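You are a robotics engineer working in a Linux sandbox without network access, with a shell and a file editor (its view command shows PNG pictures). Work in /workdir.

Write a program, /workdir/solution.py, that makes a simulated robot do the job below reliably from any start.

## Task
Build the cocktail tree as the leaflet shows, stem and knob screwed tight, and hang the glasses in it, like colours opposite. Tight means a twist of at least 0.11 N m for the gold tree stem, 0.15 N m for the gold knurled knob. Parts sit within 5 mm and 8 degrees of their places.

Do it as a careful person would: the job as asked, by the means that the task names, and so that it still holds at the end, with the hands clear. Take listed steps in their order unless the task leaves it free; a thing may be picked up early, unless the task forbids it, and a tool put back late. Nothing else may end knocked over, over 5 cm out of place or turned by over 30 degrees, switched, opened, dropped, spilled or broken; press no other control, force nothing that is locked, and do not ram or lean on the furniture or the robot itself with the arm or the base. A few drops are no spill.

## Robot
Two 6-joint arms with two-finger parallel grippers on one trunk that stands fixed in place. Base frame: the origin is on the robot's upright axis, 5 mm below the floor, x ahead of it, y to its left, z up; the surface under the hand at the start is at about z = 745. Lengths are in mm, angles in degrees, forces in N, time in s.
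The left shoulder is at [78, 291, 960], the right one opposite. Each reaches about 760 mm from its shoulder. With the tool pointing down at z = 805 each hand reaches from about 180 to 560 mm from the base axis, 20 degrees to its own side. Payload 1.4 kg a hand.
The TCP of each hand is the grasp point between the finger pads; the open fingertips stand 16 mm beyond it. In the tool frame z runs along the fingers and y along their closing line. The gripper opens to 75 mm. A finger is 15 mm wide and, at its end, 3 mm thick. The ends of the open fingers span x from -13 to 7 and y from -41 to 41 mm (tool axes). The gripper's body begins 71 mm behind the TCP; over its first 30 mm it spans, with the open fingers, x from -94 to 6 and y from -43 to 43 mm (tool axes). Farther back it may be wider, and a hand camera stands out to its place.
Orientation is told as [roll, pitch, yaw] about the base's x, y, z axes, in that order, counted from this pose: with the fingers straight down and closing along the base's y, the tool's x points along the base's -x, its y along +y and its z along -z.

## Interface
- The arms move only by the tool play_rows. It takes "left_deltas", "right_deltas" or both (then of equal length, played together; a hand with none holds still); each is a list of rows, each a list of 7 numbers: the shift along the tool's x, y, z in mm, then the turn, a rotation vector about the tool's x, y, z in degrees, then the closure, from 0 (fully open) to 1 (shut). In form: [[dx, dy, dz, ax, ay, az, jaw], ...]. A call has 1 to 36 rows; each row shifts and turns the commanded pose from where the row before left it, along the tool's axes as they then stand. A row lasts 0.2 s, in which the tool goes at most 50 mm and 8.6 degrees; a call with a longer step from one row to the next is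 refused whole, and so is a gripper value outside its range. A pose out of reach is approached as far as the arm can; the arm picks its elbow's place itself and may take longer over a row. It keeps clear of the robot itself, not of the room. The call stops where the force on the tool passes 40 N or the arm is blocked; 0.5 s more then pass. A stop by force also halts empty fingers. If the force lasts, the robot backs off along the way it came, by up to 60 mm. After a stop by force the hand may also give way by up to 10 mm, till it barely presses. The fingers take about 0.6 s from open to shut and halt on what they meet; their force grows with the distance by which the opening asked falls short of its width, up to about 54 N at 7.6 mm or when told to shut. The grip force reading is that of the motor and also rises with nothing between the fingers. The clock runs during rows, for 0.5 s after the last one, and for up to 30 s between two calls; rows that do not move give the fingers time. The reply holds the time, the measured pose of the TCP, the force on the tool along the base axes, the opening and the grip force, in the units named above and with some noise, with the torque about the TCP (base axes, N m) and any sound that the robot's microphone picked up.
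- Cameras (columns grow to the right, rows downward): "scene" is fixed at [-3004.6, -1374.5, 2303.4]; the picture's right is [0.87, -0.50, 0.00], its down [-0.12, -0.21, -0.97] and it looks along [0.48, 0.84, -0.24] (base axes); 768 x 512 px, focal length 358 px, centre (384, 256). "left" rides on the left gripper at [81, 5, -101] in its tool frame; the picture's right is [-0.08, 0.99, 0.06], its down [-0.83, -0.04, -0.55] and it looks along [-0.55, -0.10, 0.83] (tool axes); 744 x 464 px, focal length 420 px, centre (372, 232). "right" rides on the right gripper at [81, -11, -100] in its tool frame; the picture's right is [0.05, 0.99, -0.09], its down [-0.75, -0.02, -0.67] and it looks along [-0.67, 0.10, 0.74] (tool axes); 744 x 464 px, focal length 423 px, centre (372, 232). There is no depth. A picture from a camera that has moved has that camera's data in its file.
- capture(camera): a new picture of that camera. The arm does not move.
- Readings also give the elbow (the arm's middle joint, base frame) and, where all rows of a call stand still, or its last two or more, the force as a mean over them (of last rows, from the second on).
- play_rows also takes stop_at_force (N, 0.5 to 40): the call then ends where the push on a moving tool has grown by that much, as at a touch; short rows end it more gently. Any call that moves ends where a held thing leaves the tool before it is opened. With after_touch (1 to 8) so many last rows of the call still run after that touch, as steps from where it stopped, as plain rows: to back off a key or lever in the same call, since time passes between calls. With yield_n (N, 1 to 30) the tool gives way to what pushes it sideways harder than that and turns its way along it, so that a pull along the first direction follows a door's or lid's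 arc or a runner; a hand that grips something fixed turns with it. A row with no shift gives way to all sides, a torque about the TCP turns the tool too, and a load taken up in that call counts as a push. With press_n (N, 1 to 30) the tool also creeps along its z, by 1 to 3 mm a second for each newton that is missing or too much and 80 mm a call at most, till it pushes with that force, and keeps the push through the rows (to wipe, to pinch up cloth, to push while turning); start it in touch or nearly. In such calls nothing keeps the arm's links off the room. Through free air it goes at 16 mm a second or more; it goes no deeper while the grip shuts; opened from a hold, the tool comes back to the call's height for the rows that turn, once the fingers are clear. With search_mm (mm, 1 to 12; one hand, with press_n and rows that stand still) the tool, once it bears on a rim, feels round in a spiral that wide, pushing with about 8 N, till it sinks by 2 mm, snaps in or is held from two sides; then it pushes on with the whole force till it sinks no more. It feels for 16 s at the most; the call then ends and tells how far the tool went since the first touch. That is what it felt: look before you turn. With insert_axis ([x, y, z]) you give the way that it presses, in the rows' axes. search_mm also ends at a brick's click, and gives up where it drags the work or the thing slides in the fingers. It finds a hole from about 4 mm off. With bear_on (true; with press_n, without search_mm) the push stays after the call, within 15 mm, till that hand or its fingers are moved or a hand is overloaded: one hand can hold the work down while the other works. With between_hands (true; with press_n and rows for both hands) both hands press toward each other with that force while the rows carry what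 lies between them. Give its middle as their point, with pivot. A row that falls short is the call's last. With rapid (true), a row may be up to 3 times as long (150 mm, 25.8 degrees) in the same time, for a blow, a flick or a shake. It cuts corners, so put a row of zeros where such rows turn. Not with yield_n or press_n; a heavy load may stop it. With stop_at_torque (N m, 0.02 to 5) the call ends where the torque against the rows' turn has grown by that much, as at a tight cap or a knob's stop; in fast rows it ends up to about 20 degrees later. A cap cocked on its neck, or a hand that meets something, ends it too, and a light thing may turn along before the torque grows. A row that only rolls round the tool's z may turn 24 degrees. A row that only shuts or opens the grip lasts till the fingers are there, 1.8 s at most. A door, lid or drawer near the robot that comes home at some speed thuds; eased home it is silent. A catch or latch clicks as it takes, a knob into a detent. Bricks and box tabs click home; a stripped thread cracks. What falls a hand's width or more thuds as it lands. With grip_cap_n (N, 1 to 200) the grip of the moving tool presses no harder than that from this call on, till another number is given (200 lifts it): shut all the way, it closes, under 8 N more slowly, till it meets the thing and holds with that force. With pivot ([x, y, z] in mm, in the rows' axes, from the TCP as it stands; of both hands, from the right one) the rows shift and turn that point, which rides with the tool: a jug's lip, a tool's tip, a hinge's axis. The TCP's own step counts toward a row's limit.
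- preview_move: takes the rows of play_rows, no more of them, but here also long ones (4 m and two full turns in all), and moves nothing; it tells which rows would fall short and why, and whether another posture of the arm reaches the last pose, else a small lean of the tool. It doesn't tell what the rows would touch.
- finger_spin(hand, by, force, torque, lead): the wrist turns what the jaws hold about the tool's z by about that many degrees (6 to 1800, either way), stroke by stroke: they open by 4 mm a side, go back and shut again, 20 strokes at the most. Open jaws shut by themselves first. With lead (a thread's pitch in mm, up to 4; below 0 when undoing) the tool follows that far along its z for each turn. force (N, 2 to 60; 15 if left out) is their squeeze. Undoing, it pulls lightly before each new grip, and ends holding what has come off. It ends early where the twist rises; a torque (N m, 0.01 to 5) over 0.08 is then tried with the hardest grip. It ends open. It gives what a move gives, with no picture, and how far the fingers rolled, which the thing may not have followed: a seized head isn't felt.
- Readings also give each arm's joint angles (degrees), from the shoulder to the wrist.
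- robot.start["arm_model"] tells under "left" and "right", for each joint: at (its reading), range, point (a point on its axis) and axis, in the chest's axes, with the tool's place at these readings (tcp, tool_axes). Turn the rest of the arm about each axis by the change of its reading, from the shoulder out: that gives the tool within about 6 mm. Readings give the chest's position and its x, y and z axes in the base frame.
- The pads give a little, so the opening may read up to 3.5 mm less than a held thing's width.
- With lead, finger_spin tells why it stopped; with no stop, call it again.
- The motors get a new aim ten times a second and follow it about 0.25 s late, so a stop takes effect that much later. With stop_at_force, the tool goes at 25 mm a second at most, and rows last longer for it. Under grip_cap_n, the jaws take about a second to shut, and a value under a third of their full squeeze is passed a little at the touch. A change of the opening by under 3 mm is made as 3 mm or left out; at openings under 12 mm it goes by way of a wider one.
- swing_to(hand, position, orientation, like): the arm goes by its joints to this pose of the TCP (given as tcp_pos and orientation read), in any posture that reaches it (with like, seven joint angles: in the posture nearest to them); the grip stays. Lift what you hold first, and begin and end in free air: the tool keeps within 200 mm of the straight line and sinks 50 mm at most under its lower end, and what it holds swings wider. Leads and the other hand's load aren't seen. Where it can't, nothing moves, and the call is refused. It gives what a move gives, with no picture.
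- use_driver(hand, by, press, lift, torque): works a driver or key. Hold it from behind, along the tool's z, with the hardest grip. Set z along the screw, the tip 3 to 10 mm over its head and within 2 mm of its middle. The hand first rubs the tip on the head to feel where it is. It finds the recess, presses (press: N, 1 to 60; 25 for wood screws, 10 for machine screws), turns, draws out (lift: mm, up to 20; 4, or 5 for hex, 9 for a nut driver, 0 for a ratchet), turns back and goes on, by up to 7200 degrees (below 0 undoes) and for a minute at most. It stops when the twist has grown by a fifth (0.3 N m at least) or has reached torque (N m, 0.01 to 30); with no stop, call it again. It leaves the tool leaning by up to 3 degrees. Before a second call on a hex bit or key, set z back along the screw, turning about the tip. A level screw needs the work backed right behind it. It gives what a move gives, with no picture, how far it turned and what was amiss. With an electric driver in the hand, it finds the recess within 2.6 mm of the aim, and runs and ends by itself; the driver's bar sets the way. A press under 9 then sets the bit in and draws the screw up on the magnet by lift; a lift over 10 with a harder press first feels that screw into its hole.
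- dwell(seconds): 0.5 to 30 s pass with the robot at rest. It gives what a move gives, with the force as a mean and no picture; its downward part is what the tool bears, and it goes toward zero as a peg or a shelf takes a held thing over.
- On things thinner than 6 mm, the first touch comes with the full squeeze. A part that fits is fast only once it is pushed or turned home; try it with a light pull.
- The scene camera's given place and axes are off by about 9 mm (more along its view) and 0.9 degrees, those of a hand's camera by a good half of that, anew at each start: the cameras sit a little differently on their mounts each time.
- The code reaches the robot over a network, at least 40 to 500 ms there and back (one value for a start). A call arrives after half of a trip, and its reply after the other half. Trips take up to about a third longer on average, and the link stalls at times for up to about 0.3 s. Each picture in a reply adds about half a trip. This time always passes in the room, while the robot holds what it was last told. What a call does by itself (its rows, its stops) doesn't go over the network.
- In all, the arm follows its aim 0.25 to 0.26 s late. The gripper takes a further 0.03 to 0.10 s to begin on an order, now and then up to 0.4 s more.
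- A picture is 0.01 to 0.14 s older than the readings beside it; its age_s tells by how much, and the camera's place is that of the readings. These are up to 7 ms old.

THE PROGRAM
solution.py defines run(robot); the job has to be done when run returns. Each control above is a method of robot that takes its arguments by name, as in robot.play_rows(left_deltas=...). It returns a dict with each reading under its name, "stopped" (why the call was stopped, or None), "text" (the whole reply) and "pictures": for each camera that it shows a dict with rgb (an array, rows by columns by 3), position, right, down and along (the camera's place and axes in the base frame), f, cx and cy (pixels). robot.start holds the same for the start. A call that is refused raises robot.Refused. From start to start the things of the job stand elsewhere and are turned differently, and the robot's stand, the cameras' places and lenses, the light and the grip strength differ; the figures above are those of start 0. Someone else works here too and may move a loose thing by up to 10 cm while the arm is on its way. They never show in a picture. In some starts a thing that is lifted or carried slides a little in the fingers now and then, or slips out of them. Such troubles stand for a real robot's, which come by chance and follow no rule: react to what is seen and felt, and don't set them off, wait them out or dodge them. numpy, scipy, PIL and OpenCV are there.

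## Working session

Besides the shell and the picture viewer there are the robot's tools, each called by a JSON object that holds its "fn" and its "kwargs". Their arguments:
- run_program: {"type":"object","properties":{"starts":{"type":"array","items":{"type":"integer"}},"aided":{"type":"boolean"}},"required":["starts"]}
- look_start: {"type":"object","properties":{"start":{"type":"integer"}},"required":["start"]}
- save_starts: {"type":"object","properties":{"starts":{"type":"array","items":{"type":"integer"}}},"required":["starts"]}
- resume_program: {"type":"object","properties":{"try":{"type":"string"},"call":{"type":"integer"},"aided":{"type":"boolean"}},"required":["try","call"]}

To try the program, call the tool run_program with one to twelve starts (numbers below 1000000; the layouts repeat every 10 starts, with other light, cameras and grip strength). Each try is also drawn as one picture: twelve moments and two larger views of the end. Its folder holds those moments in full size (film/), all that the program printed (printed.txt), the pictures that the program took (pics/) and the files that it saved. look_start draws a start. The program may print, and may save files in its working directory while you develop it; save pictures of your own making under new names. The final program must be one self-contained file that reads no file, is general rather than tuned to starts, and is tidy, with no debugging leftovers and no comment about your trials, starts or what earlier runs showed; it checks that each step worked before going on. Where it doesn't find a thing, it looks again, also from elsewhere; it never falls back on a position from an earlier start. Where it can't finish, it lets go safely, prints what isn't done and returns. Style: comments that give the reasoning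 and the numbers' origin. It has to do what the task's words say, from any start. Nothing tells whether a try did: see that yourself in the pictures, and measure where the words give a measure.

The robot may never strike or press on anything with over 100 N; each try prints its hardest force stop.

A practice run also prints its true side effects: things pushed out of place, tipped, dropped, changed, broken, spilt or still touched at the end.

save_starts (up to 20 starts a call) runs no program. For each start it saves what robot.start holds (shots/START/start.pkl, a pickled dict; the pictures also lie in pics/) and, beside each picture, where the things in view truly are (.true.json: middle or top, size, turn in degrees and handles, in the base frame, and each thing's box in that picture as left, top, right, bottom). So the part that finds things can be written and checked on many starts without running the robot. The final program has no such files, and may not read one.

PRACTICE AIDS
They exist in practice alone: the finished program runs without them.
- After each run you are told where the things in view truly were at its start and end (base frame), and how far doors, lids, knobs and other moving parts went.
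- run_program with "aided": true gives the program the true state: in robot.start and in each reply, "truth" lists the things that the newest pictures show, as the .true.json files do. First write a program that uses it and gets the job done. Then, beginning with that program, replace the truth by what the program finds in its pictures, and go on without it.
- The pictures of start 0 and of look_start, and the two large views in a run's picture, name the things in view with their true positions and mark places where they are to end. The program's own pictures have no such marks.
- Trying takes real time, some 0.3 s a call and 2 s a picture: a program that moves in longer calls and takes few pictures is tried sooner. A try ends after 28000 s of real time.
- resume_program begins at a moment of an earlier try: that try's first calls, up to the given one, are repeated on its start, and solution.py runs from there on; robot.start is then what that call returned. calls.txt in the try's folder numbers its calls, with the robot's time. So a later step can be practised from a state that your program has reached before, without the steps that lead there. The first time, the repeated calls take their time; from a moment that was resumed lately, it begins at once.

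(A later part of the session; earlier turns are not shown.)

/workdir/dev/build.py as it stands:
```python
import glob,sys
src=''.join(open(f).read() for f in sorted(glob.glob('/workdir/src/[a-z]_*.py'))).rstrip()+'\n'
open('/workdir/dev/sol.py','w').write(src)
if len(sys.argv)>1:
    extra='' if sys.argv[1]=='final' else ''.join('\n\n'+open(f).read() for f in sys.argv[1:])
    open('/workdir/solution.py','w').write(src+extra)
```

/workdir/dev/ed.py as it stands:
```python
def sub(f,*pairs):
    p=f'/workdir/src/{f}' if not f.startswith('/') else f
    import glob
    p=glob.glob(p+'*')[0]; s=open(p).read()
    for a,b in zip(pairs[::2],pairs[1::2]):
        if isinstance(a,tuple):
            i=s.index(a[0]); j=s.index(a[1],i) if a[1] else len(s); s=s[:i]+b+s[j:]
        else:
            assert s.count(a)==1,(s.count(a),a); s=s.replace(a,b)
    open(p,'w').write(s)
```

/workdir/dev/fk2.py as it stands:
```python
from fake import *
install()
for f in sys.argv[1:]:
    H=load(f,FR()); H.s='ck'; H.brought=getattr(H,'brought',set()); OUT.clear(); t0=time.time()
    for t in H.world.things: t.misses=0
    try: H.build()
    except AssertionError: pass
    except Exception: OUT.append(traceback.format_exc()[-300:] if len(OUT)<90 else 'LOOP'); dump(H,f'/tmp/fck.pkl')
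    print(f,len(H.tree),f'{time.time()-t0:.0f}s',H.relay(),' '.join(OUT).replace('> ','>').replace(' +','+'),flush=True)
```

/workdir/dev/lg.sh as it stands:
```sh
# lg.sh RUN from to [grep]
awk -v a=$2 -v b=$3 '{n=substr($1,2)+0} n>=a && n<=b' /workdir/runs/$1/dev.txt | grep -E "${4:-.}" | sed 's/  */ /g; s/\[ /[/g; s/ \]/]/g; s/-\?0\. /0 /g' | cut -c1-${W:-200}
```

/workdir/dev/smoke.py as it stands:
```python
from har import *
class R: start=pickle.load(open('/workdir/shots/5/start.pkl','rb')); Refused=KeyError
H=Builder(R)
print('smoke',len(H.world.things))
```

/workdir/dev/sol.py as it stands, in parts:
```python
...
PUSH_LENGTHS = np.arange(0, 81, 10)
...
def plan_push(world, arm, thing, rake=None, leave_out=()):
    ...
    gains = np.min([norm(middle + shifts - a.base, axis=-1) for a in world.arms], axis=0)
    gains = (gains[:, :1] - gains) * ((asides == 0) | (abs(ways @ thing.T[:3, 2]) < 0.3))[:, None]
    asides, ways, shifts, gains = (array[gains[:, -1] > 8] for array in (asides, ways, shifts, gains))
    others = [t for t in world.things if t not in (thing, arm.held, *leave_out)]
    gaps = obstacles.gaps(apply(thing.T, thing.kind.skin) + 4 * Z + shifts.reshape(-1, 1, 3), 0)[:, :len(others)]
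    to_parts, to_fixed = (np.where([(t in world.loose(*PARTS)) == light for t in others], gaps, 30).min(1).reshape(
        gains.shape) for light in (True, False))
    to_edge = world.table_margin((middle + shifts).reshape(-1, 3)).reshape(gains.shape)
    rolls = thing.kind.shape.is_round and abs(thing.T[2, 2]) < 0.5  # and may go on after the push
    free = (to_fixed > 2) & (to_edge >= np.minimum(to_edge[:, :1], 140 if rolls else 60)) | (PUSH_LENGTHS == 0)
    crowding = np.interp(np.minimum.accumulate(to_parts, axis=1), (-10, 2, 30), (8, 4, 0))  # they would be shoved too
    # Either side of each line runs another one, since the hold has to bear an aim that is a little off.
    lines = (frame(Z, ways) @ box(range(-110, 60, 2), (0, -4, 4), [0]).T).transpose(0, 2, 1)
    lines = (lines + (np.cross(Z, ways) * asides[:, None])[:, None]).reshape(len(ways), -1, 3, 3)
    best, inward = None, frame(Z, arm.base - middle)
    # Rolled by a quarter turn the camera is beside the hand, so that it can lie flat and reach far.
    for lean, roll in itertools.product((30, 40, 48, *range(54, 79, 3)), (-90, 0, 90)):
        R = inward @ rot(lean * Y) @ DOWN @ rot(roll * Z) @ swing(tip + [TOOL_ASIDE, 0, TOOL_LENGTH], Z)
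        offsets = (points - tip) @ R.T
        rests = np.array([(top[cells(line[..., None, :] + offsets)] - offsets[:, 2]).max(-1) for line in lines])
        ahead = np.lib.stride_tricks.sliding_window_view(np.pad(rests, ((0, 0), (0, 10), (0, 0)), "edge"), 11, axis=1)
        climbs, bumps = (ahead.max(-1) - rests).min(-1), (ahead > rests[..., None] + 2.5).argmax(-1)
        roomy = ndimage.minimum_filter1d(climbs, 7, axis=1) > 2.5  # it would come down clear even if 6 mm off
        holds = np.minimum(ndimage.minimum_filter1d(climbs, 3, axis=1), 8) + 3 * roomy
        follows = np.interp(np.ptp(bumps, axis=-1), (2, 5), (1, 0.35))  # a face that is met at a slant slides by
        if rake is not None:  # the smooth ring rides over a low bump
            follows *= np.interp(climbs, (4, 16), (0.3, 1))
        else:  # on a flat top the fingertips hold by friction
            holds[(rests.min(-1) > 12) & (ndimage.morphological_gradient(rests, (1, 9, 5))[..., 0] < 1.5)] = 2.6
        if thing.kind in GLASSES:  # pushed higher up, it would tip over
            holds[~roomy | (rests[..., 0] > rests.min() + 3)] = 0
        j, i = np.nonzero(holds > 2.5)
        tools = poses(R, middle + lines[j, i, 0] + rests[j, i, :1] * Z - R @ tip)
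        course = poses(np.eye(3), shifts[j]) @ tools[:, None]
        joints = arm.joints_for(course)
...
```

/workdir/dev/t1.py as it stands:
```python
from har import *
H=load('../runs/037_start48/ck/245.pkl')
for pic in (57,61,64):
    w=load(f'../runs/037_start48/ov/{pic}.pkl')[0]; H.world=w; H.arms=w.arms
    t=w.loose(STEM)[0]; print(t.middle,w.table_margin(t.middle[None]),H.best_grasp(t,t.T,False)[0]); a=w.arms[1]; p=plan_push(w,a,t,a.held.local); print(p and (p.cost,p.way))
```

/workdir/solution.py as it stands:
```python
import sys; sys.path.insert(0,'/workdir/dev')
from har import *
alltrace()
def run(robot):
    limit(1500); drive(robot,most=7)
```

View /tmp/m.png

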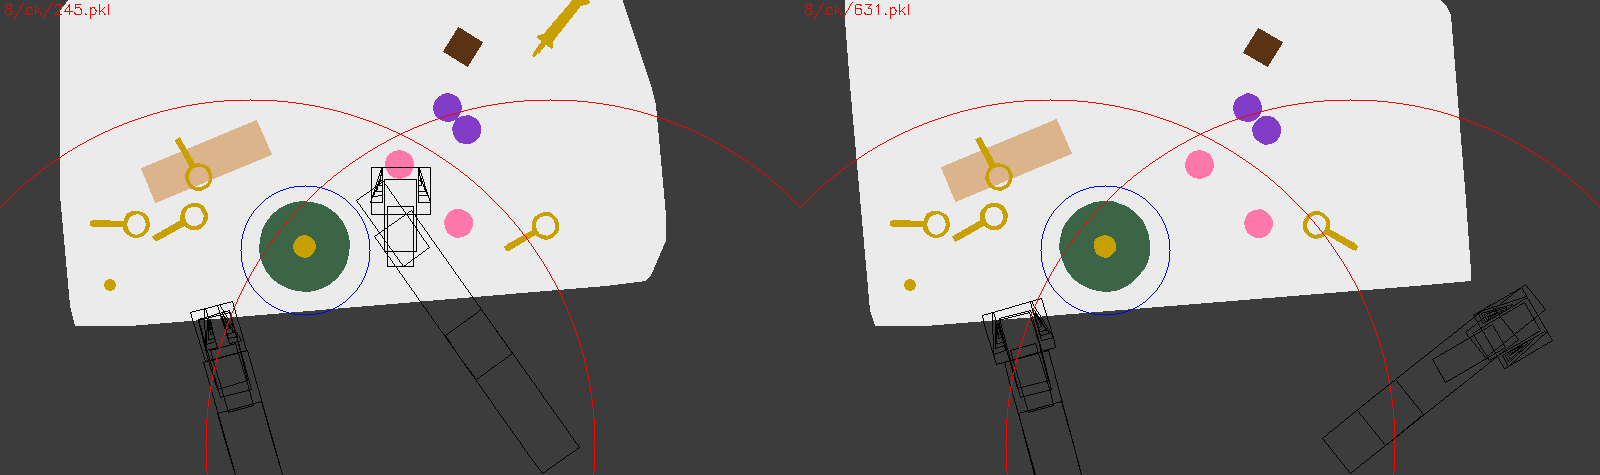

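```bash
cd /workdir/dev; cat > e1.py <<'EOF'
from ed import sub
sub('h_',('''    rolls = thing.kind.shape.is_round and abs''','''    crowding ='''),
'''    free = (to_fixed > 2) & (to_edge >= np.minimum(to_edge[:, :1], 70)) | (PUSH_LENGTHS == 0)
''','np.interp(climbs, (4, 16), (0.3, 1))','np.interp(climbs, (9, 16), (0.1, 1))')
EOF
python3 e1.py; python3 build.py; python3 t1.py;  export OPENBLAS_NUM_THREADS=1; (timeout 550 python3 fk2.py ../runs/037_start28/ck/279.pkl &  timeout 550 python3 fk2.py ../runs/037_start48/ck/245.pkl; wait)
```

```text
[ 898.5 -315.   762.6] [126.5] inf
(np.float64(-3.2715531967348985), array([-51.4, -61.3,   0. ]))
[ 862.  -374.6  762.8] [94.5] 8.309799316020033
(np.float64(-6.922148132043361), array([-52., -30.,   0.]))
[ 834.6 -439.4  763.2] [43.1] 6.821577863618884
(np.float64(-6.717583855827538), array([-40. ,  69.3,   0. ]))
../runs/037_start48/ck/245.pkl 11 51s [440.  -20.  743.5] >Rbr rRAKE-st862 rRAKE-st823 >>>Rpi >>Rpu >>Rpu >Rbr Rbr rRAKE-hu840 rRAKE-hu805 rRAKE-hu746 >>Rhu~ Rst~ Lst Lst+ Rhu+ Lkn+ Lbr Lbr+ Lbr+ Lbr+ Lbr+ Rpu Lpu+ Rpi+ Rpi+ Rpu+
../runs/037_start28/ck/279.pkl 11 147s [440.  -20.  744.4] >>Rpi >rPUSH-br615 >>Rpu >>Rpi >Rbr Rbr rRAKE-st869 rRAKE-st823 >>>Rpu >Rbr rRAKE-hu847 rRAKE-hu811 rRAKE-hu753 >>Rhu~ >Rpi Rst~ Lst Lst+ Rhu+ Lkn Lkn+ Lbr+ Rbr Lbr+ Lbr+ Lbr+ Rpi+ Rpu Lpu+ Rpu+ Rpi (blind)+
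```

```bash
cd /workdir/src; cat a_base.py b_shape.py d_vision.py
```

```text
"""Builds the cocktail tree and hangs the glasses in it.

Lengths are in mm and angles in degrees unless a name says otherwise. Poses are 4 x 4 matrices.
"""
import collections
import copy
import functools
import itertools

import cv2
import numpy as np
from scipy import ndimage
from scipy.sparse.csgraph import dijkstra
from scipy.spatial import ConvexHull, cKDTree
from scipy.spatial.transform import Rotation

# ======================================================================================================
# Geometry
# ======================================================================================================

X, Y, Z = np.eye(3)
DEG = np.pi / 180
norm = np.linalg.norm


def unit(v):
    v = np.asarray(v, float)
    return v / (norm(v, axis=-1, keepdims=True) + 1e-12)


def rot(vector):
    """Rotation matrix of a rotation vector."""
    return cv2.Rodrigues(np.asarray(vector, float) * DEG)[0]


def rotvec(R):
    return Rotation.from_matrix(R[:3, :3]).as_rotvec() / DEG


def angle_between(a, b):
    return np.arccos(np.clip(unit(a) @ unit(b), -1, 1)) / DEG


def swing(a, b):
    """The smallest rotation that takes direction a to direction b."""
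    axis = np.cross(a, b)
    if norm(axis) < 1e-9:
        axis = np.cross(a, X if abs(unit(a)[0]) < 0.9 else Y)
    return rot(unit(axis) * angle_between(a, b))


def pose(R=None, p=None):
    T = np.eye(4)
    if R is not None:
        T[:3, :3] = R[:3, :3]
    if p is not None:
        T[:3, 3] = p
    return T


def inv(T):
    return pose(T[:3, :3].T, -T[:3, :3].T @ T[:3, 3])


def apply(T, points):
    return np.asarray(points, float) @ T[:3, :3].T + T[:3, 3]


def shifted(T, by):
    return pose(T, T[:3, 3] + by)


def nudged(T, step):
    """T shifted by step[:3] and turned about its own origin by step[3:], both in its parent's axes."""
    return pose(rot(step[3:6]) @ T[:3, :3], T[:3, 3] + step[:3])


def step_between(A, B):
    """The step for which nudged(A, step) is B."""
    return np.r_[B[:3, 3] - A[:3, 3], rotvec(B[:3, :3] @ A[:3, :3].T)]


def step_map(R, lever=(0, 0, 0)):
    """6 x 6 matrix that re-expresses a step through R and refers it to a point `lever` away."""
    M = np.zeros((6, 6))
    M[:3, :3] = M[3:, 3:] = R[:3, :3]
    M[:3, 3:] = np.cross(R[:3, :3].T, lever).T * DEG
    return M


def spread(shift, turn):
    """Covariance of a step from standard deviations (numbers or triples)."""
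    return np.diag(np.r_[np.broadcast_to(shift, 3), np.broadcast_to(turn, 3)].astype(float) ** 2)


def circle(count, phase=0.0):
    a = (np.arange(count) + phase) * 2 * np.pi / count
    return np.c_[np.cos(a), np.sin(a), np.zeros(count)]


def box(xs, ys, zs):
    return np.array(list(itertools.product(xs, ys, zs)), float)


# ======================================================================================================
# Shapes
# ======================================================================================================

GOLD, WALNUT, MARBLE, BEECH, PINK, PURPLE, BLACK = range(7)


class Shape:
    """A rigid body as convex pieces (for hiding and clearance) and as edges (for fitting to pictures)."""

    def __init__(self, spacing=2.0, is_round=False):
        self.spacing, self.is_round = spacing, is_round
        self.corners, self.faces, self.colours, self.cones = [], [], [], []
        self.creases = np.zeros((0, 13))  # point, tangent, the two face normals, colour

    def add_piece(self, corners, colour):
        faces = ConvexHull(corners).equations
        _, first = np.unique(faces.round(4) + 0.0, axis=0, return_index=True)
        self.corners.append(np.asarray(corners, float))
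        self.faces.append(faces[first])
        self.colours.append(colour)
        self.planes = np.vstack(self.faces).astype(np.float32)
        self.starts = np.cumsum([0] + [len(f) for f in self.faces[:-1]])
        self.points = np.vstack(self.corners)
        self.middle = (self.points.min(0) + self.points.max(0)) / 2
        self.radius = norm(self.points - self.middle, axis=1).max()
        return self

    def add_crease(self, points, tangent, first, second, colour):
        columns = [np.broadcast_to(c, points.shape) for c in (points, tangent, first, second)]
        self.creases = np.vstack([self.creases, np.hstack(columns + [np.full((len(points), 1), colour)])])

    def add_line(self, a, b, first, second, colour):
        count = max(1, int(norm(b - a) / self.spacing))
        self.add_crease(a + np.outer((np.arange(count) + 0.5) / count, b - a), unit(b - a), first, second, colour)

    def add_solid(self, corners, colour):
        """A convex solid with flat faces."""
        faces = self.add_piece(corners, colour).faces[-1]
        on = abs(corners @ faces[:, :3].T + faces[:, 3]) < 1e-3
        for i, j in itertools.combinations(range(len(faces)), 2):
            ends = corners[on[:, i] & on[:, j]]
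            if len(ends) == 2:
                self.add_line(*ends, faces[i, :3], faces[j, :3], colour)
        return self

    def add_turned(self, profile, colour, bore=0.0, at=(0.0, 0.0, 0.0)):
        """A solid of revolution about z: (radius, z) from bottom to top, with flat ends and an optional bore."""
        self.axis = at = np.array(at)
        loop = np.array([(bore, profile[0][1]), *profile, (bore, profile[-1][1])], float)
        ahead = np.roll(loop, -1, axis=0)
        normals = unit((ahead - loop)[:, ::-1] * [1, -1])
        for (r, z), (r1, z1), before, after in zip(loop, ahead, np.roll(normals, 1, axis=0), normals):
            if r > 0 and before[0] * after[1] - before[1] * after[0] > 0:  # only convex creases show reliably
                out = circle(int(np.clip(2 * np.pi * r / self.spacing, 10, 140)))
                self.add_crease(at + out * r + Z * z, np.cross(Z, out), out * before[0] + Z * before[1],
                                out * after[0] + Z * after[1], colour)
            if r > 0 and z1 != z:
                count = max(1, int(np.hypot(r1 - r, z1 - z) / self.spacing))
                for t in (np.arange(count) + 0.5) / count:
                    self.cones.append((r + t * (r1 - r), z + t * (z1 - z), *after, colour))
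            if z1 > z and not bore:
                out = circle(32 if r > 40 else 16 if r > 15 else 10)
                self.add_piece(at + np.vstack([out * r + Z * z, out * r1 + Z * z1]), colour)
        if bore:
            for pair in zip(circle(16), circle(16, 1)):
                self.add_piece(at + np.array([out * r + Z * z for out in pair for r, z in loop]), colour)
        return self

    def add_hole(self, rim, normal, colour):
        """The rim of a hole (its corners, anticlockwise about the normal) in a flat face."""
        for a, b in zip(rim, np.roll(rim, -1, axis=0)):
            self.add_line(a, b, normal, unit(np.cross(normal, b - a)), colour)
        return self

    def entry(self, eye, points):
        """Where the ray from eye through each point enters the body, as a share of the way (inf: it misses)."""
        height = (self.planes[:, :3] @ eye + self.planes[:, 3] + 0.25).astype(np.float32)[:, None]
        rate = self.planes[:, :3] @ (points - eye).T.astype(np.float32)
        share = -height / (rate + np.float32(1e-9))
        enter = np.maximum.reduceat(np.where(rate < 0, share, 0), self.starts)
        leave = np.minimum.reduceat(np.where(rate < 0, np.inf, share), self.starts)
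        return np.where(enter < leave, enter, np.inf).min(0)

    def distance(self, points):
        """Distance of points from the body; a little short near edges, negative inside."""
        height = self.planes[:, :3] @ points.T.astype(np.float32) + self.planes[:, 3:]
        return np.maximum.reduceat(height, self.starts).min(0)

    def edges(self, eye):
        """Edge samples that face the eye: point, tangent, outward direction, colour, whether it is a contour."""
        c = self.creases
        sight = unit(eye - c[:, :3])
        first, second = (sight * c[:, 6:9]).sum(1), (sight * c[:, 9:12]).sum(1)
        contour = (first > 0) != (second > 0)
        # A crease between two visible faces shows only if it is sharp and neither face is seen edge on.
        keep = contour | (np.minimum(first, second) > 0.15) & ((c[:, 6:9] * c[:, 9:12]).sum(1) < 0.3)
        rows = [np.c_[c[:, :6], c[:, 6:9] + c[:, 9:12], c[:, 12], contour][keep]]
        if self.cones:
            r, z, nr, nz, colour = np.array(self.cones).T
            ex, ey, ez = eye - self.axis
            cosine = (nr * r + nz * (z - ez)) / (nr * np.hypot(ex, ey) + 1e-9)
            for side in (-1, 1):
                a = np.arctan2(ey, ex) + side * np.arccos(np.clip(cosine, -1, 1))
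                out = np.c_[np.cos(a), np.sin(a), 0 * a]
                vectors = [out * u[:, None] + np.outer(v, Z) for u, v in ((r, z), (-nz, nr), (nr, nz))]
                vectors[0] += self.axis
                rows.append(np.c_[np.hstack(vectors), colour, np.ones(len(a))][abs(cosine) < 1])
        rows = np.vstack(rows)
        rows = rows[self.entry(eye, rows[:, :3]) > 1]
        return rows[:, :3], rows[:, 3:6], rows[:, 6:9], rows[:, 9].astype(int), rows[:, 10] > 0


# ======================================================================================================
# Pictures
# ======================================================================================================

# Each material's hue angle in the plane of (log R/G, log G/B) after white balance on the table: centre,
# half width, and the chroma from which it counts. Measured in hand-camera pictures under varied light.
HUES = {GOLD: (87, 25, 0.25), WALNUT: (31, 24, 0.10), MARBLE: (158, 42, 0.06), BEECH: (50, 13, 0.16),
        PINK: (-20, 23, 0.085), PURPLE: (-70, 26, 0.085)}


def ramp(value, middle, width):
    return np.clip((value - middle) / width + 0.5, 0, 1)


def sample(image, at):
    """Bilinear samples of an image at an array of pixel positions."""
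    at = at.astype(np.float32)
    return cv2.remap(image, at[..., 0], at[..., 1], cv2.INTER_LINEAR, borderMode=cv2.BORDER_REPLICATE)


class Picture:
    """A hand camera's picture, with a 0..1 map for each material. Poses here are in the camera's frame."""

    def __init__(self, data, whites):
        self.rgb, self.f = data["rgb"], data["f"]
        self.centre = np.array([data["cx"], data["cy"]]) - 0.5
        self.size = np.array(self.rgb.shape[1::-1])
        smooth = cv2.GaussianBlur(self.rgb.astype(np.float32), (0, 0), 0.9)
        red, green, blue = cv2.split(smooth)
        a, b = np.log((red + 6) / (green + 6)), np.log((green + 6) / (blue + 6))  # 6: tames the grain of dark pixels
        self.bright = cv2.max(red, cv2.max(green, blue))
        neutral = (self.bright < 246) & (green > 90) & (abs(a) < 0.22) & (abs(b) < 0.22)
        # The table is white, so most neutral pixels tell the camera's colour cast; `whites` keeps its history.
        if neutral.mean() > 0.25 or not whites:
            whites.append([np.median(c[neutral][::7]) if neutral.any() else 0.0 for c in (a, b)])
        white = np.median(whites, axis=0)
        self.chroma, hue = cv2.cartToPolar(a - float(white[0]), b - float(white[1]), angleInDegrees=True)
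        self.chroma -= float(norm(white)) * ramp(self.bright, 246, 8)  # clipped pixels have lost the cast
        self.maps = {}
        for colour, (middle, half, least) in HUES.items():
            off = abs(abs(hue - (middle + 180) % 360) - 180)
            self.maps[colour] = ramp(half - off, 0, 8) * ramp(self.chroma, least, least)
        # A flat gold face that mirrors a lamp is white, and whiter than the table.
        dimmest = cv2.min(red, cv2.min(green, blue))
        glare = ramp(dimmest, max(212.0, float(np.percentile(dimmest[::6, ::6], 92)) + 22), 10)
        self.maps[GOLD] = np.maximum(self.maps[GOLD], cv2.dilate(glare, np.ones((3, 3), np.uint8)))
        self.maps[BLACK] = ramp(-self.bright, -115, 130) * ramp(-self.chroma, -0.3, 0.2)
        # Glossy walnut and marble can look plain dark grey, and glare cannot be told from an overexposed table.
        plain = 1 - np.max([self.maps[colour] for colour in HUES if colour != BEECH], axis=0)
        dark = plain * ramp(-self.bright / float(np.percentile(self.bright[::6, ::6], 90)), -0.5, 0.2)
        self.may_be = dict(self.maps)
        for colour, alike in ((WALNUT, dark), (MARBLE, dark), (GOLD, ramp(dimmest, 244, 12))):
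            self.may_be[colour] = np.maximum(self.maps[colour], 0.7 * alike)
        # Shadows change brightness but not colour, so colour differences weigh more in locating an edge.
        self.tones = cv2.merge([(red + green + blue) / 3, 2 * (red - green), 2 * (green - blue)])

    def project(self, points):
        return points[..., :2] / np.maximum(points[..., 2:], 1.0) * self.f + self.centre

    def rays(self, pixels):
        xy = (np.asarray(pixels, float) - self.centre) / self.f
        return np.concatenate([xy, np.ones(xy.shape[:-1] + (1,))], axis=-1)

    def inside(self, pixels, margin=0):
        return ((pixels >= margin) & (pixels <= self.size - 1 - margin)).all(-1)

    def paint(self, bodies, grow=0):
        """Mask of the pixels that the (shape, pose) bodies cover."""
        mask = np.zeros(self.rgb.shape[:2], np.uint8)
        for shape, M in bodies:
            for corners in shape.corners:
                points = apply(M, corners)
                if points[:, 2].min() > 4:
                    hull = cv2.convexHull((self.project(points) * 8).astype(np.int32))
                    cv2.fillConvexPoly(mask, hull, 1, shift=3)
        return cv2.dilate(mask, np.ones((2 * grow + 1,) * 2, np.uint8)) if grow else mask


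class Outline:
    """The edges of a shape at pose M that a picture should show, given the other (shape, pose) bodies."""

    def __init__(self, picture, shape, M, others=()):
        back = inv(M)
        local, tangent, outward, colour, contour = shape.edges(back[:3, 3])
        points = apply(M, local)
        pixels = picture.project(points)
        across = np.cross(points, tangent @ M[:3, :3].T)  # normal of the plane through eye and edge
        length = norm(across, axis=1) / norm(points, axis=1)
        normal = unit(across[:, :2]) * np.sign((across * (outward @ M[:3, :3].T)).sum(1))[:, None]
        beside = picture.rays(pixels + 3 * normal) * points[:, 2:]
        keep = picture.inside(pixels, 4) & (points[:, 2] > 20) & (length > 0.25)
        outer = contour & np.isinf(shape.entry(back[:3, 3], apply(back, beside)))
        outer |= contour & (colour != shape.colours[0]) & (norm(local[:, :2], axis=1) > 10)  # gold boss on marble
        self.whole = max(1, (outer & (length > 0.25)).sum())
        for other, N in others:
            if keep.any() and overlap_in_view(shape, M, other, N):
                there, index = inv(N), np.flatnonzero(keep)
                share = other.entry(there[:3, 3], apply(there, np.vstack([points[index], beside[index]])))
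                share = share.reshape(2, -1)
                # An edge is lost behind another body, and also in front of one of the same material.
                keep[index] = (share.min(0) > 1) & ~(np.isfinite(share[1]) & (colour[index] == other.colours[0]))
        self.local, self.pixels, self.normal = local[keep], pixels[keep], normal[keep]
        self.colour, self.outer = colour[keep], outer[keep]

    def search(self, picture, reach):
        """Looks along each normal for the edge; returns its offset in pixels and a 0..1 strength."""
        offsets = np.arange(-reach - 4, reach + 5)
        lines = self.pixels[:, None] + offsets[:, None] * self.normal[:, None]
        side = self.normal[:, None, ::-1] * [1, -1]
        tones = (sample(picture.tones, lines + side) + sample(picture.tones, lines - side)) / 2
        slope = norm(tones[:, 2:] - tones[:, :-2], axis=2)[:, 2:-2]
        before, here, after = slope[:, :-2], slope[:, 1:-1], slope[:, 2:]
        material = np.zeros(lines.shape)
        for colour, (k, maps) in itertools.product(set(self.colour), enumerate((picture.maps, picture.may_be))):
            material[self.colour == colour, :, k] = sample(maps[colour], lines[self.colour == colour])
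        mean = (material[:, :-2] + material[:, 1:-1] + material[:, 2:]) / 3
        drop = np.clip(mean[:, :-6] - mean[:, 6:], 0, 1).max(2)  # the material inside, something else outside
        # Inner edges have no such test, so they count only once the fit is close.
        kind = np.where(self.outer[:, None], drop, 0.6 * (reach <= 3) * (here > 10))
        strength = kind * here / (here + 15) * ((here >= before) & (here > after))
        best = (strength * (1 - 0.4 * (offsets[4:-4] / reach) ** 2)).argmax(1)
        low, top, high, strength = (v[np.arange(len(best)), best] for v in (before, here, after, strength))
        return best - reach + np.clip(0.5 * (high - low) / (2 * top - low - high + 1e-6), -0.5, 0.5), strength


def overlap_in_view(a, A, b, B):
    p, q = apply(A, a.middle), apply(B, b.middle)
    cones = np.arcsin(min(1, a.radius / norm(p))) + np.arcsin(min(1, b.radius / norm(q)))
    return angle_between(p, q) * DEG < cones


class Fit:
    """A shape's pose fitted to the edges in a picture, from a guess M with covariance `loose`."""

    def __init__(self, picture, shape, M, loose, others=(), reaches=(12, 8, 5, 3, 2), begin=None):
        self.M, self.support, self.count, self.share, self.merit = M if begin is None else begin, 0.0, 0, 0.0, 0.0
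        stiff = np.zeros((7, 7))
        stiff[:6, :6] = np.linalg.inv(loose + 1e-6 * np.eye(6))
        stiff[6, 6] = 1 / 0.25 ** 2  # blur and sharpening move a whole outline in or out by about 0.25 px
        swell = 0.0
        for reach in reaches:
            outline = Outline(picture, shape, self.M, others)
            if outline.outer.sum() < 10:
                return
            offset, strength = outline.search(picture, reach)
            found = outline.pixels + offset[:, None] * outline.normal
            # Neighbouring samples share their errors, so at most one for each 6 px, and 60 in all, count fully.
            cells = len(np.unique((outline.pixels // 6) @ [1, 1000]))
            # Close by, the shapes' own errors of about 0.2 mm outweigh the 0.35 px by which edges scatter.
            worth = min(cells, 60) / len(offset) / (1 + (0.2 / 0.35 * picture.f / norm(self.M[:3, 3])) ** 2)
            for scale in (0.6 * reach, 0.3 * reach, 0.25 * reach):
                points = apply(self.M, outline.local)
                miss = ((picture.project(points) - found) * outline.normal).sum(1) + swell * outline.outer
                pull = np.c_[outline.normal, -(outline.normal * points[:, :2]).sum(1) / points[:, 2]]
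                pull *= picture.f / points[:, 2:]
                J = np.c_[pull, np.cross(points - self.M[:3, 3], pull) * DEG, outline.outer]
                weight = worth * ramp(strength, 0.25, 0.4) / (1 + (miss / scale) ** 2) ** 2 / (0.7 * scale) ** 2
                H, g = J.T @ (J * weight[:, None]), -J.T @ (miss * weight)
                step = np.linalg.solve(H + stiff, g - stiff @ np.r_[step_between(M, self.M), swell])
                self.M, swell = nudged(self.M, step), swell + step[6]
        # What the picture alone says about a step from self.M, with the swell eliminated.
        g = g - H @ step
        g[6] -= stiff[6, 6] * swell
        link = H[:6, 6] / (H[6, 6] + stiff[6, 6])
        self.information, self.gradient = H[:6, :6] - np.outer(link, H[6, :6]), g[:6] - link * g[6]
        self.outline, self.found = outline, found
        self.agrees = (abs(miss) < 1.3) & (strength > 0.12)
        self.count = int(self.agrees[outline.outer].sum())
        self.support = self.count / outline.outer.sum()  # of the outline that should show
        self.share = self.count / outline.whole  # of the whole outline
        self.merit = self.count * self.support ** 2
```

```bash
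cd /workdir/dev; python3 build.py; python3 smoke.py; awk 'length>120{print FILENAME":"FNR": "length}' ../src/*.py
```

```text
smoke 3
../src/f_world.py:95: 121
../src/f_world.py:236: 132
../src/f_world.py:261: 128
../src/f_world.py:290: 121
../src/f_world.py:435: 123
../src/h_plan.py:87: 121
../src/i_handling.py:46: 122
../src/i_handling.py:211: 122
../src/j_build.py:164: 122
../src/j_build.py:176: 121
../src/j_build.py:261: 121
```

{"fn": "run_program", "kwargs": {"starts": [110,111,114,116], "aided": true}}

```text
start 110: the program ran to its end; ended at 1142 s after 784 calls; force stops 0; side effects: none; picture: runs/038_start110/film.png
truly, at the start (base frame, mm): marble tree foot middle [541.0, 213.0, 768.0], turned -94.0 degrees; walnut hub middle [380.0, 171.0, 761.0], turned -78.0 degrees; gold tree branch middle [572.0, 603.0, 753.0], turned -54.0 degrees; purple cordial glass middle [571.0, -64.0, 785.0], turned -68.0 degrees; gold tree branch middle [525.0, 436.0, 769.0], turned -171.0 degrees; pink cordial glass middle [635.0, -7.0, 785.0], turned -173.0 degrees; gold tree branch middle [363.0, 284.0, 753.0], turned 171.0 degrees; purple cordial glass middle [713.0, -88.0, 785.0], turned -73.0 degrees; gold tree branch middle [537.0, 347.0, 769.0], turned 8.0 degrees; pink cordial glass middle [668.0, -230.0, 785.0], turned -35.0 degrees; gold tree stem middle [549.0, 58.0, 766.0], turned 25.0 degrees; gold knurled knob middle [288.0, 84.0, 759.0], turned 24.0 degrees; beech branch rest middle [491.0, 441.0, 760.0], turned -82.0 degrees; wooden muddler middle [461.0, -711.0, 810.0], turned -88.0 degrees; gold shaker tin middle [556.0, -707.0, 798.0], turned -88.0 degrees; small bitters bottle middle [464.0, -781.0, 793.0], turned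 -88.0 degrees
truly, at the end (base frame, mm): marble tree foot middle [453.0, 155.0, 768.0], turned -100.0 degrees; walnut hub middle [452.0, 155.0, 911.0], turned -65.0 degrees; gold tree branch middle [515.0, 184.0, 919.0], turned 25.0 degrees; purple cordial glass middle [544.0, 198.0, 944.0], turned -76.0 degrees; gold tree branch middle [389.0, 126.0, 919.0], turned -155.0 degrees; pink cordial glass middle [411.0, 247.0, 944.0], turned 152.0 degrees; gold tree branch middle [482.0, 92.0, 919.0], turned -65.0 degrees; purple cordial glass middle [361.0, 113.0, 944.0], turned 14.0 degrees; gold tree branch middle [423.0, 218.0, 919.0], turned 115.0 degrees; pink cordial glass middle [495.0, 64.0, 944.0], turned 5.0 degrees; gold tree stem middle [453.0, 155.0, 856.0], turned 26.0 degrees; gold knurled knob middle [453.0, 155.0, 946.0], turned -116.0 degrees; beech branch rest middle [491.0, 442.0, 760.0], turned -82.0 degrees
The tree is built and the glasses hang in it.
[784] END 11 pics 159 cpu 69

start 111: the program ran to its end; ended at 1790 s after 1093 calls; force stops 1, the hardest at 40 N; side effects: none; picture: runs/038_start111/film.png
truly, at the start (base frame, mm): marble tree foot middle [541.0, -76.0, 758.0], turned -83.0 degrees; walnut hub middle [419.0, -465.0, 751.0], turned 64.0 degrees; gold tree branch middle [329.0, 20.0, 743.0], turned -166.0 degrees; purple cordial glass middle [569.0, -301.0, 775.0], turned -115.0 degrees; gold tree branch middle [383.0, 188.0, 743.0], turned -103.0 degrees; pink cordial glass middle [550.0, -406.0, 775.0], turned 10.0 degrees; gold tree branch middle [561.0, 189.0, 757.0], turned -104.0 degrees; purple cordial glass middle [545.0, -537.0, 775.0], turned 93.0 degrees; gold tree branch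 middle [515.0, 304.0, 749.0], turned -39.0 degrees; pink cordial glass middle [323.0, -144.0, 775.0], turned 165.0 degrees; gold tree stem middle [382.0, -115.0, 757.0], turned 99.0 degrees; gold knurled knob middle [362.0, -320.0, 749.0], turned 28.0 degrees; beech branch rest middle [505.0, 166.0, 750.0], turned -92.0 degrees
truly, at the end (base frame, mm): marble tree foot middle [472.0, -211.0, 758.0], turned -59.0 degrees; walnut hub middle [472.0, -211.0, 901.0], turned -32.0 degrees; gold tree branch middle [509.0, -152.0, 909.0], turned 58.0 degrees; purple cordial glass middle [525.0, -125.0, 934.0], turned -74.0 degrees; gold tree branch middle [531.0, -247.0, 909.0], turned -32.0 degrees; pink cordial glass middle [387.0, -158.0, 935.0], turned 93.0 degrees; gold tree branch middle [413.0, -174.0, 910.0], turned 148.0 degrees; purple cordial glass middle [419.0, -296.0, 934.0], turned 48.0 degrees; gold tree branch middle [435.0, -270.0, 909.0], turned -122.0 degrees; pink cordial glass middle [558.0, -263.0, 934.0], turned -77.0 degrees; gold tree stem middle [472.0, -211.0, 846.0], turned -28.0 degrees; gold knurled knob middle [472.0, -211.0, 936.0], turned 72.0 degrees
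101 Setback: the left arm was stopped on its way: stopped in row 8 (left hand): the held thing left the tool; the commanded pose is now the measured one.
380 Setback: the stem was not felt to get tight.
408 Setback: the stem was not felt to get tight.
822 Setback: the fingers did not close properly on the branch.
825 Setback: the branch cannot be taken as planned.
1070 Setback: the tree is not where it was.
Not done: the stem was not felt to get tight.
[1093] END 11 pics 213 cpu 194

start 114: the program ran to its end; ended at 1102 s after 713 calls; force stops 0; side effects: none; picture: runs/038_start114/film.png
truly, at the start (base frame, mm): marble tree foot middle [456.0, 9.0, 760.0], turned -112.0 degrees; walnut hub middle [313.0, -142.0, 752.0], turned -167.0 degrees; gold tree branch middle [439.0, 434.0, 761.0], turned -71.0 degrees; purple cordial glass middle [572.0, -298.0, 776.0], turned -51.0 degrees; gold tree branch middle [482.0, 338.0, 760.0], turned -12.0 degrees; pink cordial glass middle [551.0, -201.0, 776.0], turned 7.0 degrees; gold tree branch middle [311.0, 189.0, 744.0], turned 74.0 degrees; purple cordial glass middle [221.0, -314.0, 776.0], turned 84.0 degrees; gold tree branch middle [482.0, 276.0, 755.0], turned -176.0 degrees; pink cordial glass middle [365.0, -426.0, 776.0], turned 95.0 degrees; gold tree stem middle [594.0, 123.0, 758.0], turned 94.0 degrees; gold knurled knob middle [457.0, -119.0, 751.0], turned -38.0 degrees; beech branch rest middle [443.0, 312.0, 751.0], turned -102.0 degrees
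truly, at the end (base frame, mm): marble tree foot middle [356.0, 37.0, 760.0], turned -113.0 degrees; walnut hub middle [356.0, 37.0, 902.0], turned -176.0 degrees; gold tree branch middle [425.0, 42.0, 911.0], turned 4.0 degrees; purple cordial glass middle [256.0, 31.0, 936.0], turned -157.0 degrees; gold tree branch middle [287.0, 33.0, 911.0], turned -176.0 degrees; pink cordial glass middle [350.0, 138.0, 936.0], turned -16.0 degrees; gold tree branch middle [361.0, -32.0, 911.0], turned -86.0 degrees; purple cordial glass middle [456.0, 44.0, 936.0], turned -16.0 degrees; gold tree branch middle [352.0, 106.0, 911.0], turned 94.0 degrees; pink cordial glass middle [363.0, -63.0, 936.0], turned 45.0 degrees; gold tree stem middle [356.0, 37.0, 847.0], turned -155.0 degrees; gold knurled knob middle [356.0, 37.0, 938.0], turned 170.0 degrees; beech branch rest middle [443.0, 313.0, 751.0], turned -102.0 degrees
The tree is built and the glasses hang in it.
[713] END 11 pics 136 cpu 72

start 116: the program ran to its end; ended at 1826 s after 975 calls; force stops 0; side effects: none; picture: runs/038_start116/film.png
truly, at the start (base frame, mm): marble tree foot middle [493.0, -29.0, 761.0], turned -70.0 degrees; walnut hub middle [321.0, -246.0, 754.0], turned -5.0 degrees; gold tree branch middle [365.0, 289.0, 760.0], turned -81.0 degrees; purple cordial glass middle [405.0, -407.0, 778.0], turned -23.0 degrees; gold tree branch middle [495.0, 424.0, 746.0], turned -135.0 degrees; pink cordial glass middle [616.0, -246.0, 778.0], turned -58.0 degrees; gold tree branch middle [567.0, 177.0, 746.0], turned 129.0 degrees; purple cordial glass middle [511.0, -233.0, 778.0], turned 163.0 degrees; gold tree branch middle [252.0, 193.0, 746.0], turned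 180.0 degrees; pink cordial glass middle [497.0, -419.0, 778.0], turned -35.0 degrees; gold tree stem middle [302.0, -20.0, 760.0], turned 118.0 degrees; gold knurled knob middle [297.0, -152.0, 752.0], turned -67.0 degrees; beech branch rest middle [411.0, 233.0, 753.0], turned -105.0 degrees
truly, at the end (base frame, mm): marble tree foot middle [419.0, -119.0, 761.0], turned -70.0 degrees; walnut hub middle [419.0, -119.0, 904.0], turned -108.0 degrees; gold tree branch middle [440.0, -53.0, 913.0], turned 72.0 degrees; purple cordial glass middle [323.0, -88.0, 937.0], turned -41.0 degrees; gold tree branch middle [485.0, -141.0, 913.0], turned -18.0 degrees; pink cordial glass middle [450.0, -24.0, 937.0], turned -62.0 degrees; gold tree branch middle [353.0, -98.0, 913.0], turned 162.0 degrees; purple cordial glass middle [514.0, -150.0, 938.0], turned 17.0 degrees; gold tree branch middle [397.0, -185.0, 913.0], turned -108.0 degrees; pink cordial glass middle [387.0, -214.0, 937.0], turned 21.0 degrees; gold tree stem middle [419.0, -119.0, 849.0], turned -54.0 degrees; gold knurled knob middle [419.0, -119.0, 940.0], turned -114.0 degrees
576 Setback: the branch does not sit in its place.
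The tree is built and the glasses hang in it.
[975] END 11 pics 207 cpu 110
```

```bash
cd /workdir/dev; grep -nE 'STOP|TROUBLE' ../runs/038_start111/dev.txt | cut -c1-330; W=170 bash lg.sh 038_start111 95 300 '>>|##' | grep -v fetch | cut -c1-140
```

```text
111:[101 189] l 34 [ -28.   364.6 -402.9    6.8    1.1 -173.6] 1.0  -> [ 405.8 -132.   933.8] [-14.4 -45.6 -72.4] F [-3.3  2.5 -0.5] t -0.01 w 0.0 39.5 STOP stopped in row 8 (left hand): the held thing left the tool; the commanded pose is now the measured one heard: thud stopped in row 8 (left hand): the held thing left the tool
112:[101 189] ## TROUBLE the left arm was stopped on its way: stopped in row 8 (left hand): the held thing left the tool; the commanded pose is now the measured one ['set_aside:2150', 'put_down:1957', 'go:1795', 'travel:1349', 'freely:1341']
402:[361 604] r 4 [ 1.5  0.3  0.   0.1  0.  20. ] 1.0  -> [ 498.9 -194.   891.9] [-2.  -7.9 38.5] F [ 0.3 -0.2 -1.2] t 0.01 w 0.0 19.7 STOP stopped in row 4 (right hand): the held thing left the tool; the commanded pose is now the measured one stopped in row 4 (right hand): the held thing left the tool; the commanded pose is now
424:[380 632] ## TROUBLE the stem was not felt to get tight ['screw:2465']
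438:[393 656] r 4 [ 1.4  0.3 -0.2  0.1 -0.  20. ] 1.0  -> [ 495.8 -201.9  897.1] [-1.1 -7.2 28.6] F [-9.4 -1.4 -2.3] t -0.04 w 8.4 0.0 STOP stopped in row 2 (right hand): the held thing left the tool; the commanded pose is now the measured one stopped in row 2 (right hand): the held thing left the tool; the commanded pose is now
456:[408 682] ## TROUBLE the stem was not felt to get tight ['screw:2465']
483:[434 730] r 4 [ 1.3  0.3 -0.3  0.1 -0.  20. ] 1.0  -> [ 497.6 -209.8  897.5] [ 0.  -7.7  8.1] F [-9.1 -2.2 -3. ] t -0.03 w 0.0 40.2 STOP stopped in row 1 (right hand): the held thing left the tool; the commanded pose is now the measured one stopped in row 1 (right hand): the held thing left the tool; the commanded pose is no
902:[820 1342] l 2 [0. 0. 0. 0. 0. 0.] 1.0 {'grip_cap_n': 200} -> [567.2 284.3 778.3] [ -8.4  11.3 104.5] F [ 1.9  1.  -0.1] t 0.01 w 20.2 0.1 STOP stopped in row 1 (left hand): the force on the tool passed its limit at 40 N (the readings are from after the stop); the commanded pose is now the measured one stops so far: 1, the h
905:[822 1345] ## TROUBLE the fingers did not close properly on the branch ['fit:2399', 'fetch:1989', 'pick:1905']
912:[825 1356] ## TROUBLE the branch cannot be taken as planned ['fit:2399', 'fetch:1989', 'pick:1900', 'approach:1879']
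1194:[1070 1752] ## TROUBLE the tree is not where it was ['fit:2400', 'insert:2320']
[100 186] >> put_down left stop[380 380 742.4][0 0 1.] 
[101 189] ## TROUBLE the left arm was stopped on its way: stopped in row 8 (left hand): the held thing left the tool; the commanded pose is 
[102 191] >> look_anew hub[424. -465. 753.7]
[108 202] >> look_anew stem[354.3 -148.1 758.9]
[110 206] >> draw_foot
[131 238] >> draw_foot
[148 262] >> set_aside knob[367.2 -319.3 752.5]
[148 262] >> pick right knob[367.2 -319.3 752.5] 
[159 279] >> put_down right stop[320 -580 741.][0 0 1.] 
[167 293] >> set_aside purple glass[573.9 -302.1 777.7]
[167 293] >> pick right purple glass[573.9 -302.1 777.7] 
[177 308] >> put_down right stop[420 -600 740.8][0 0 1.] 
[184 320] >> make_way stem[353.3 -149.2 759.1]
[184 320] >> look_anew stem[353.3 -149.2 759.1]
[186 326] >> set_aside pink glass[323. -140.9 778.5] 
[186 326] >> pick right pink glass[323. -140.9 778.5] 
[196 339] >> put_down right stop[300 -400 741.1][0 0 1.] 
[206 353] >> pick left stem[351.2 -148.9 759.2] 
[220 374] >> put_down left stop[260 -80 741.1][0 0 1.] 
[227 387] >> pick right stem[257.4 -83.2 819.4] 
[262 433] ## press ('stem', 0) [-0.6 -0.1 14.6 0.4 -0.2] -> [1.2 0.9 5. 0 -0.3] True
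```

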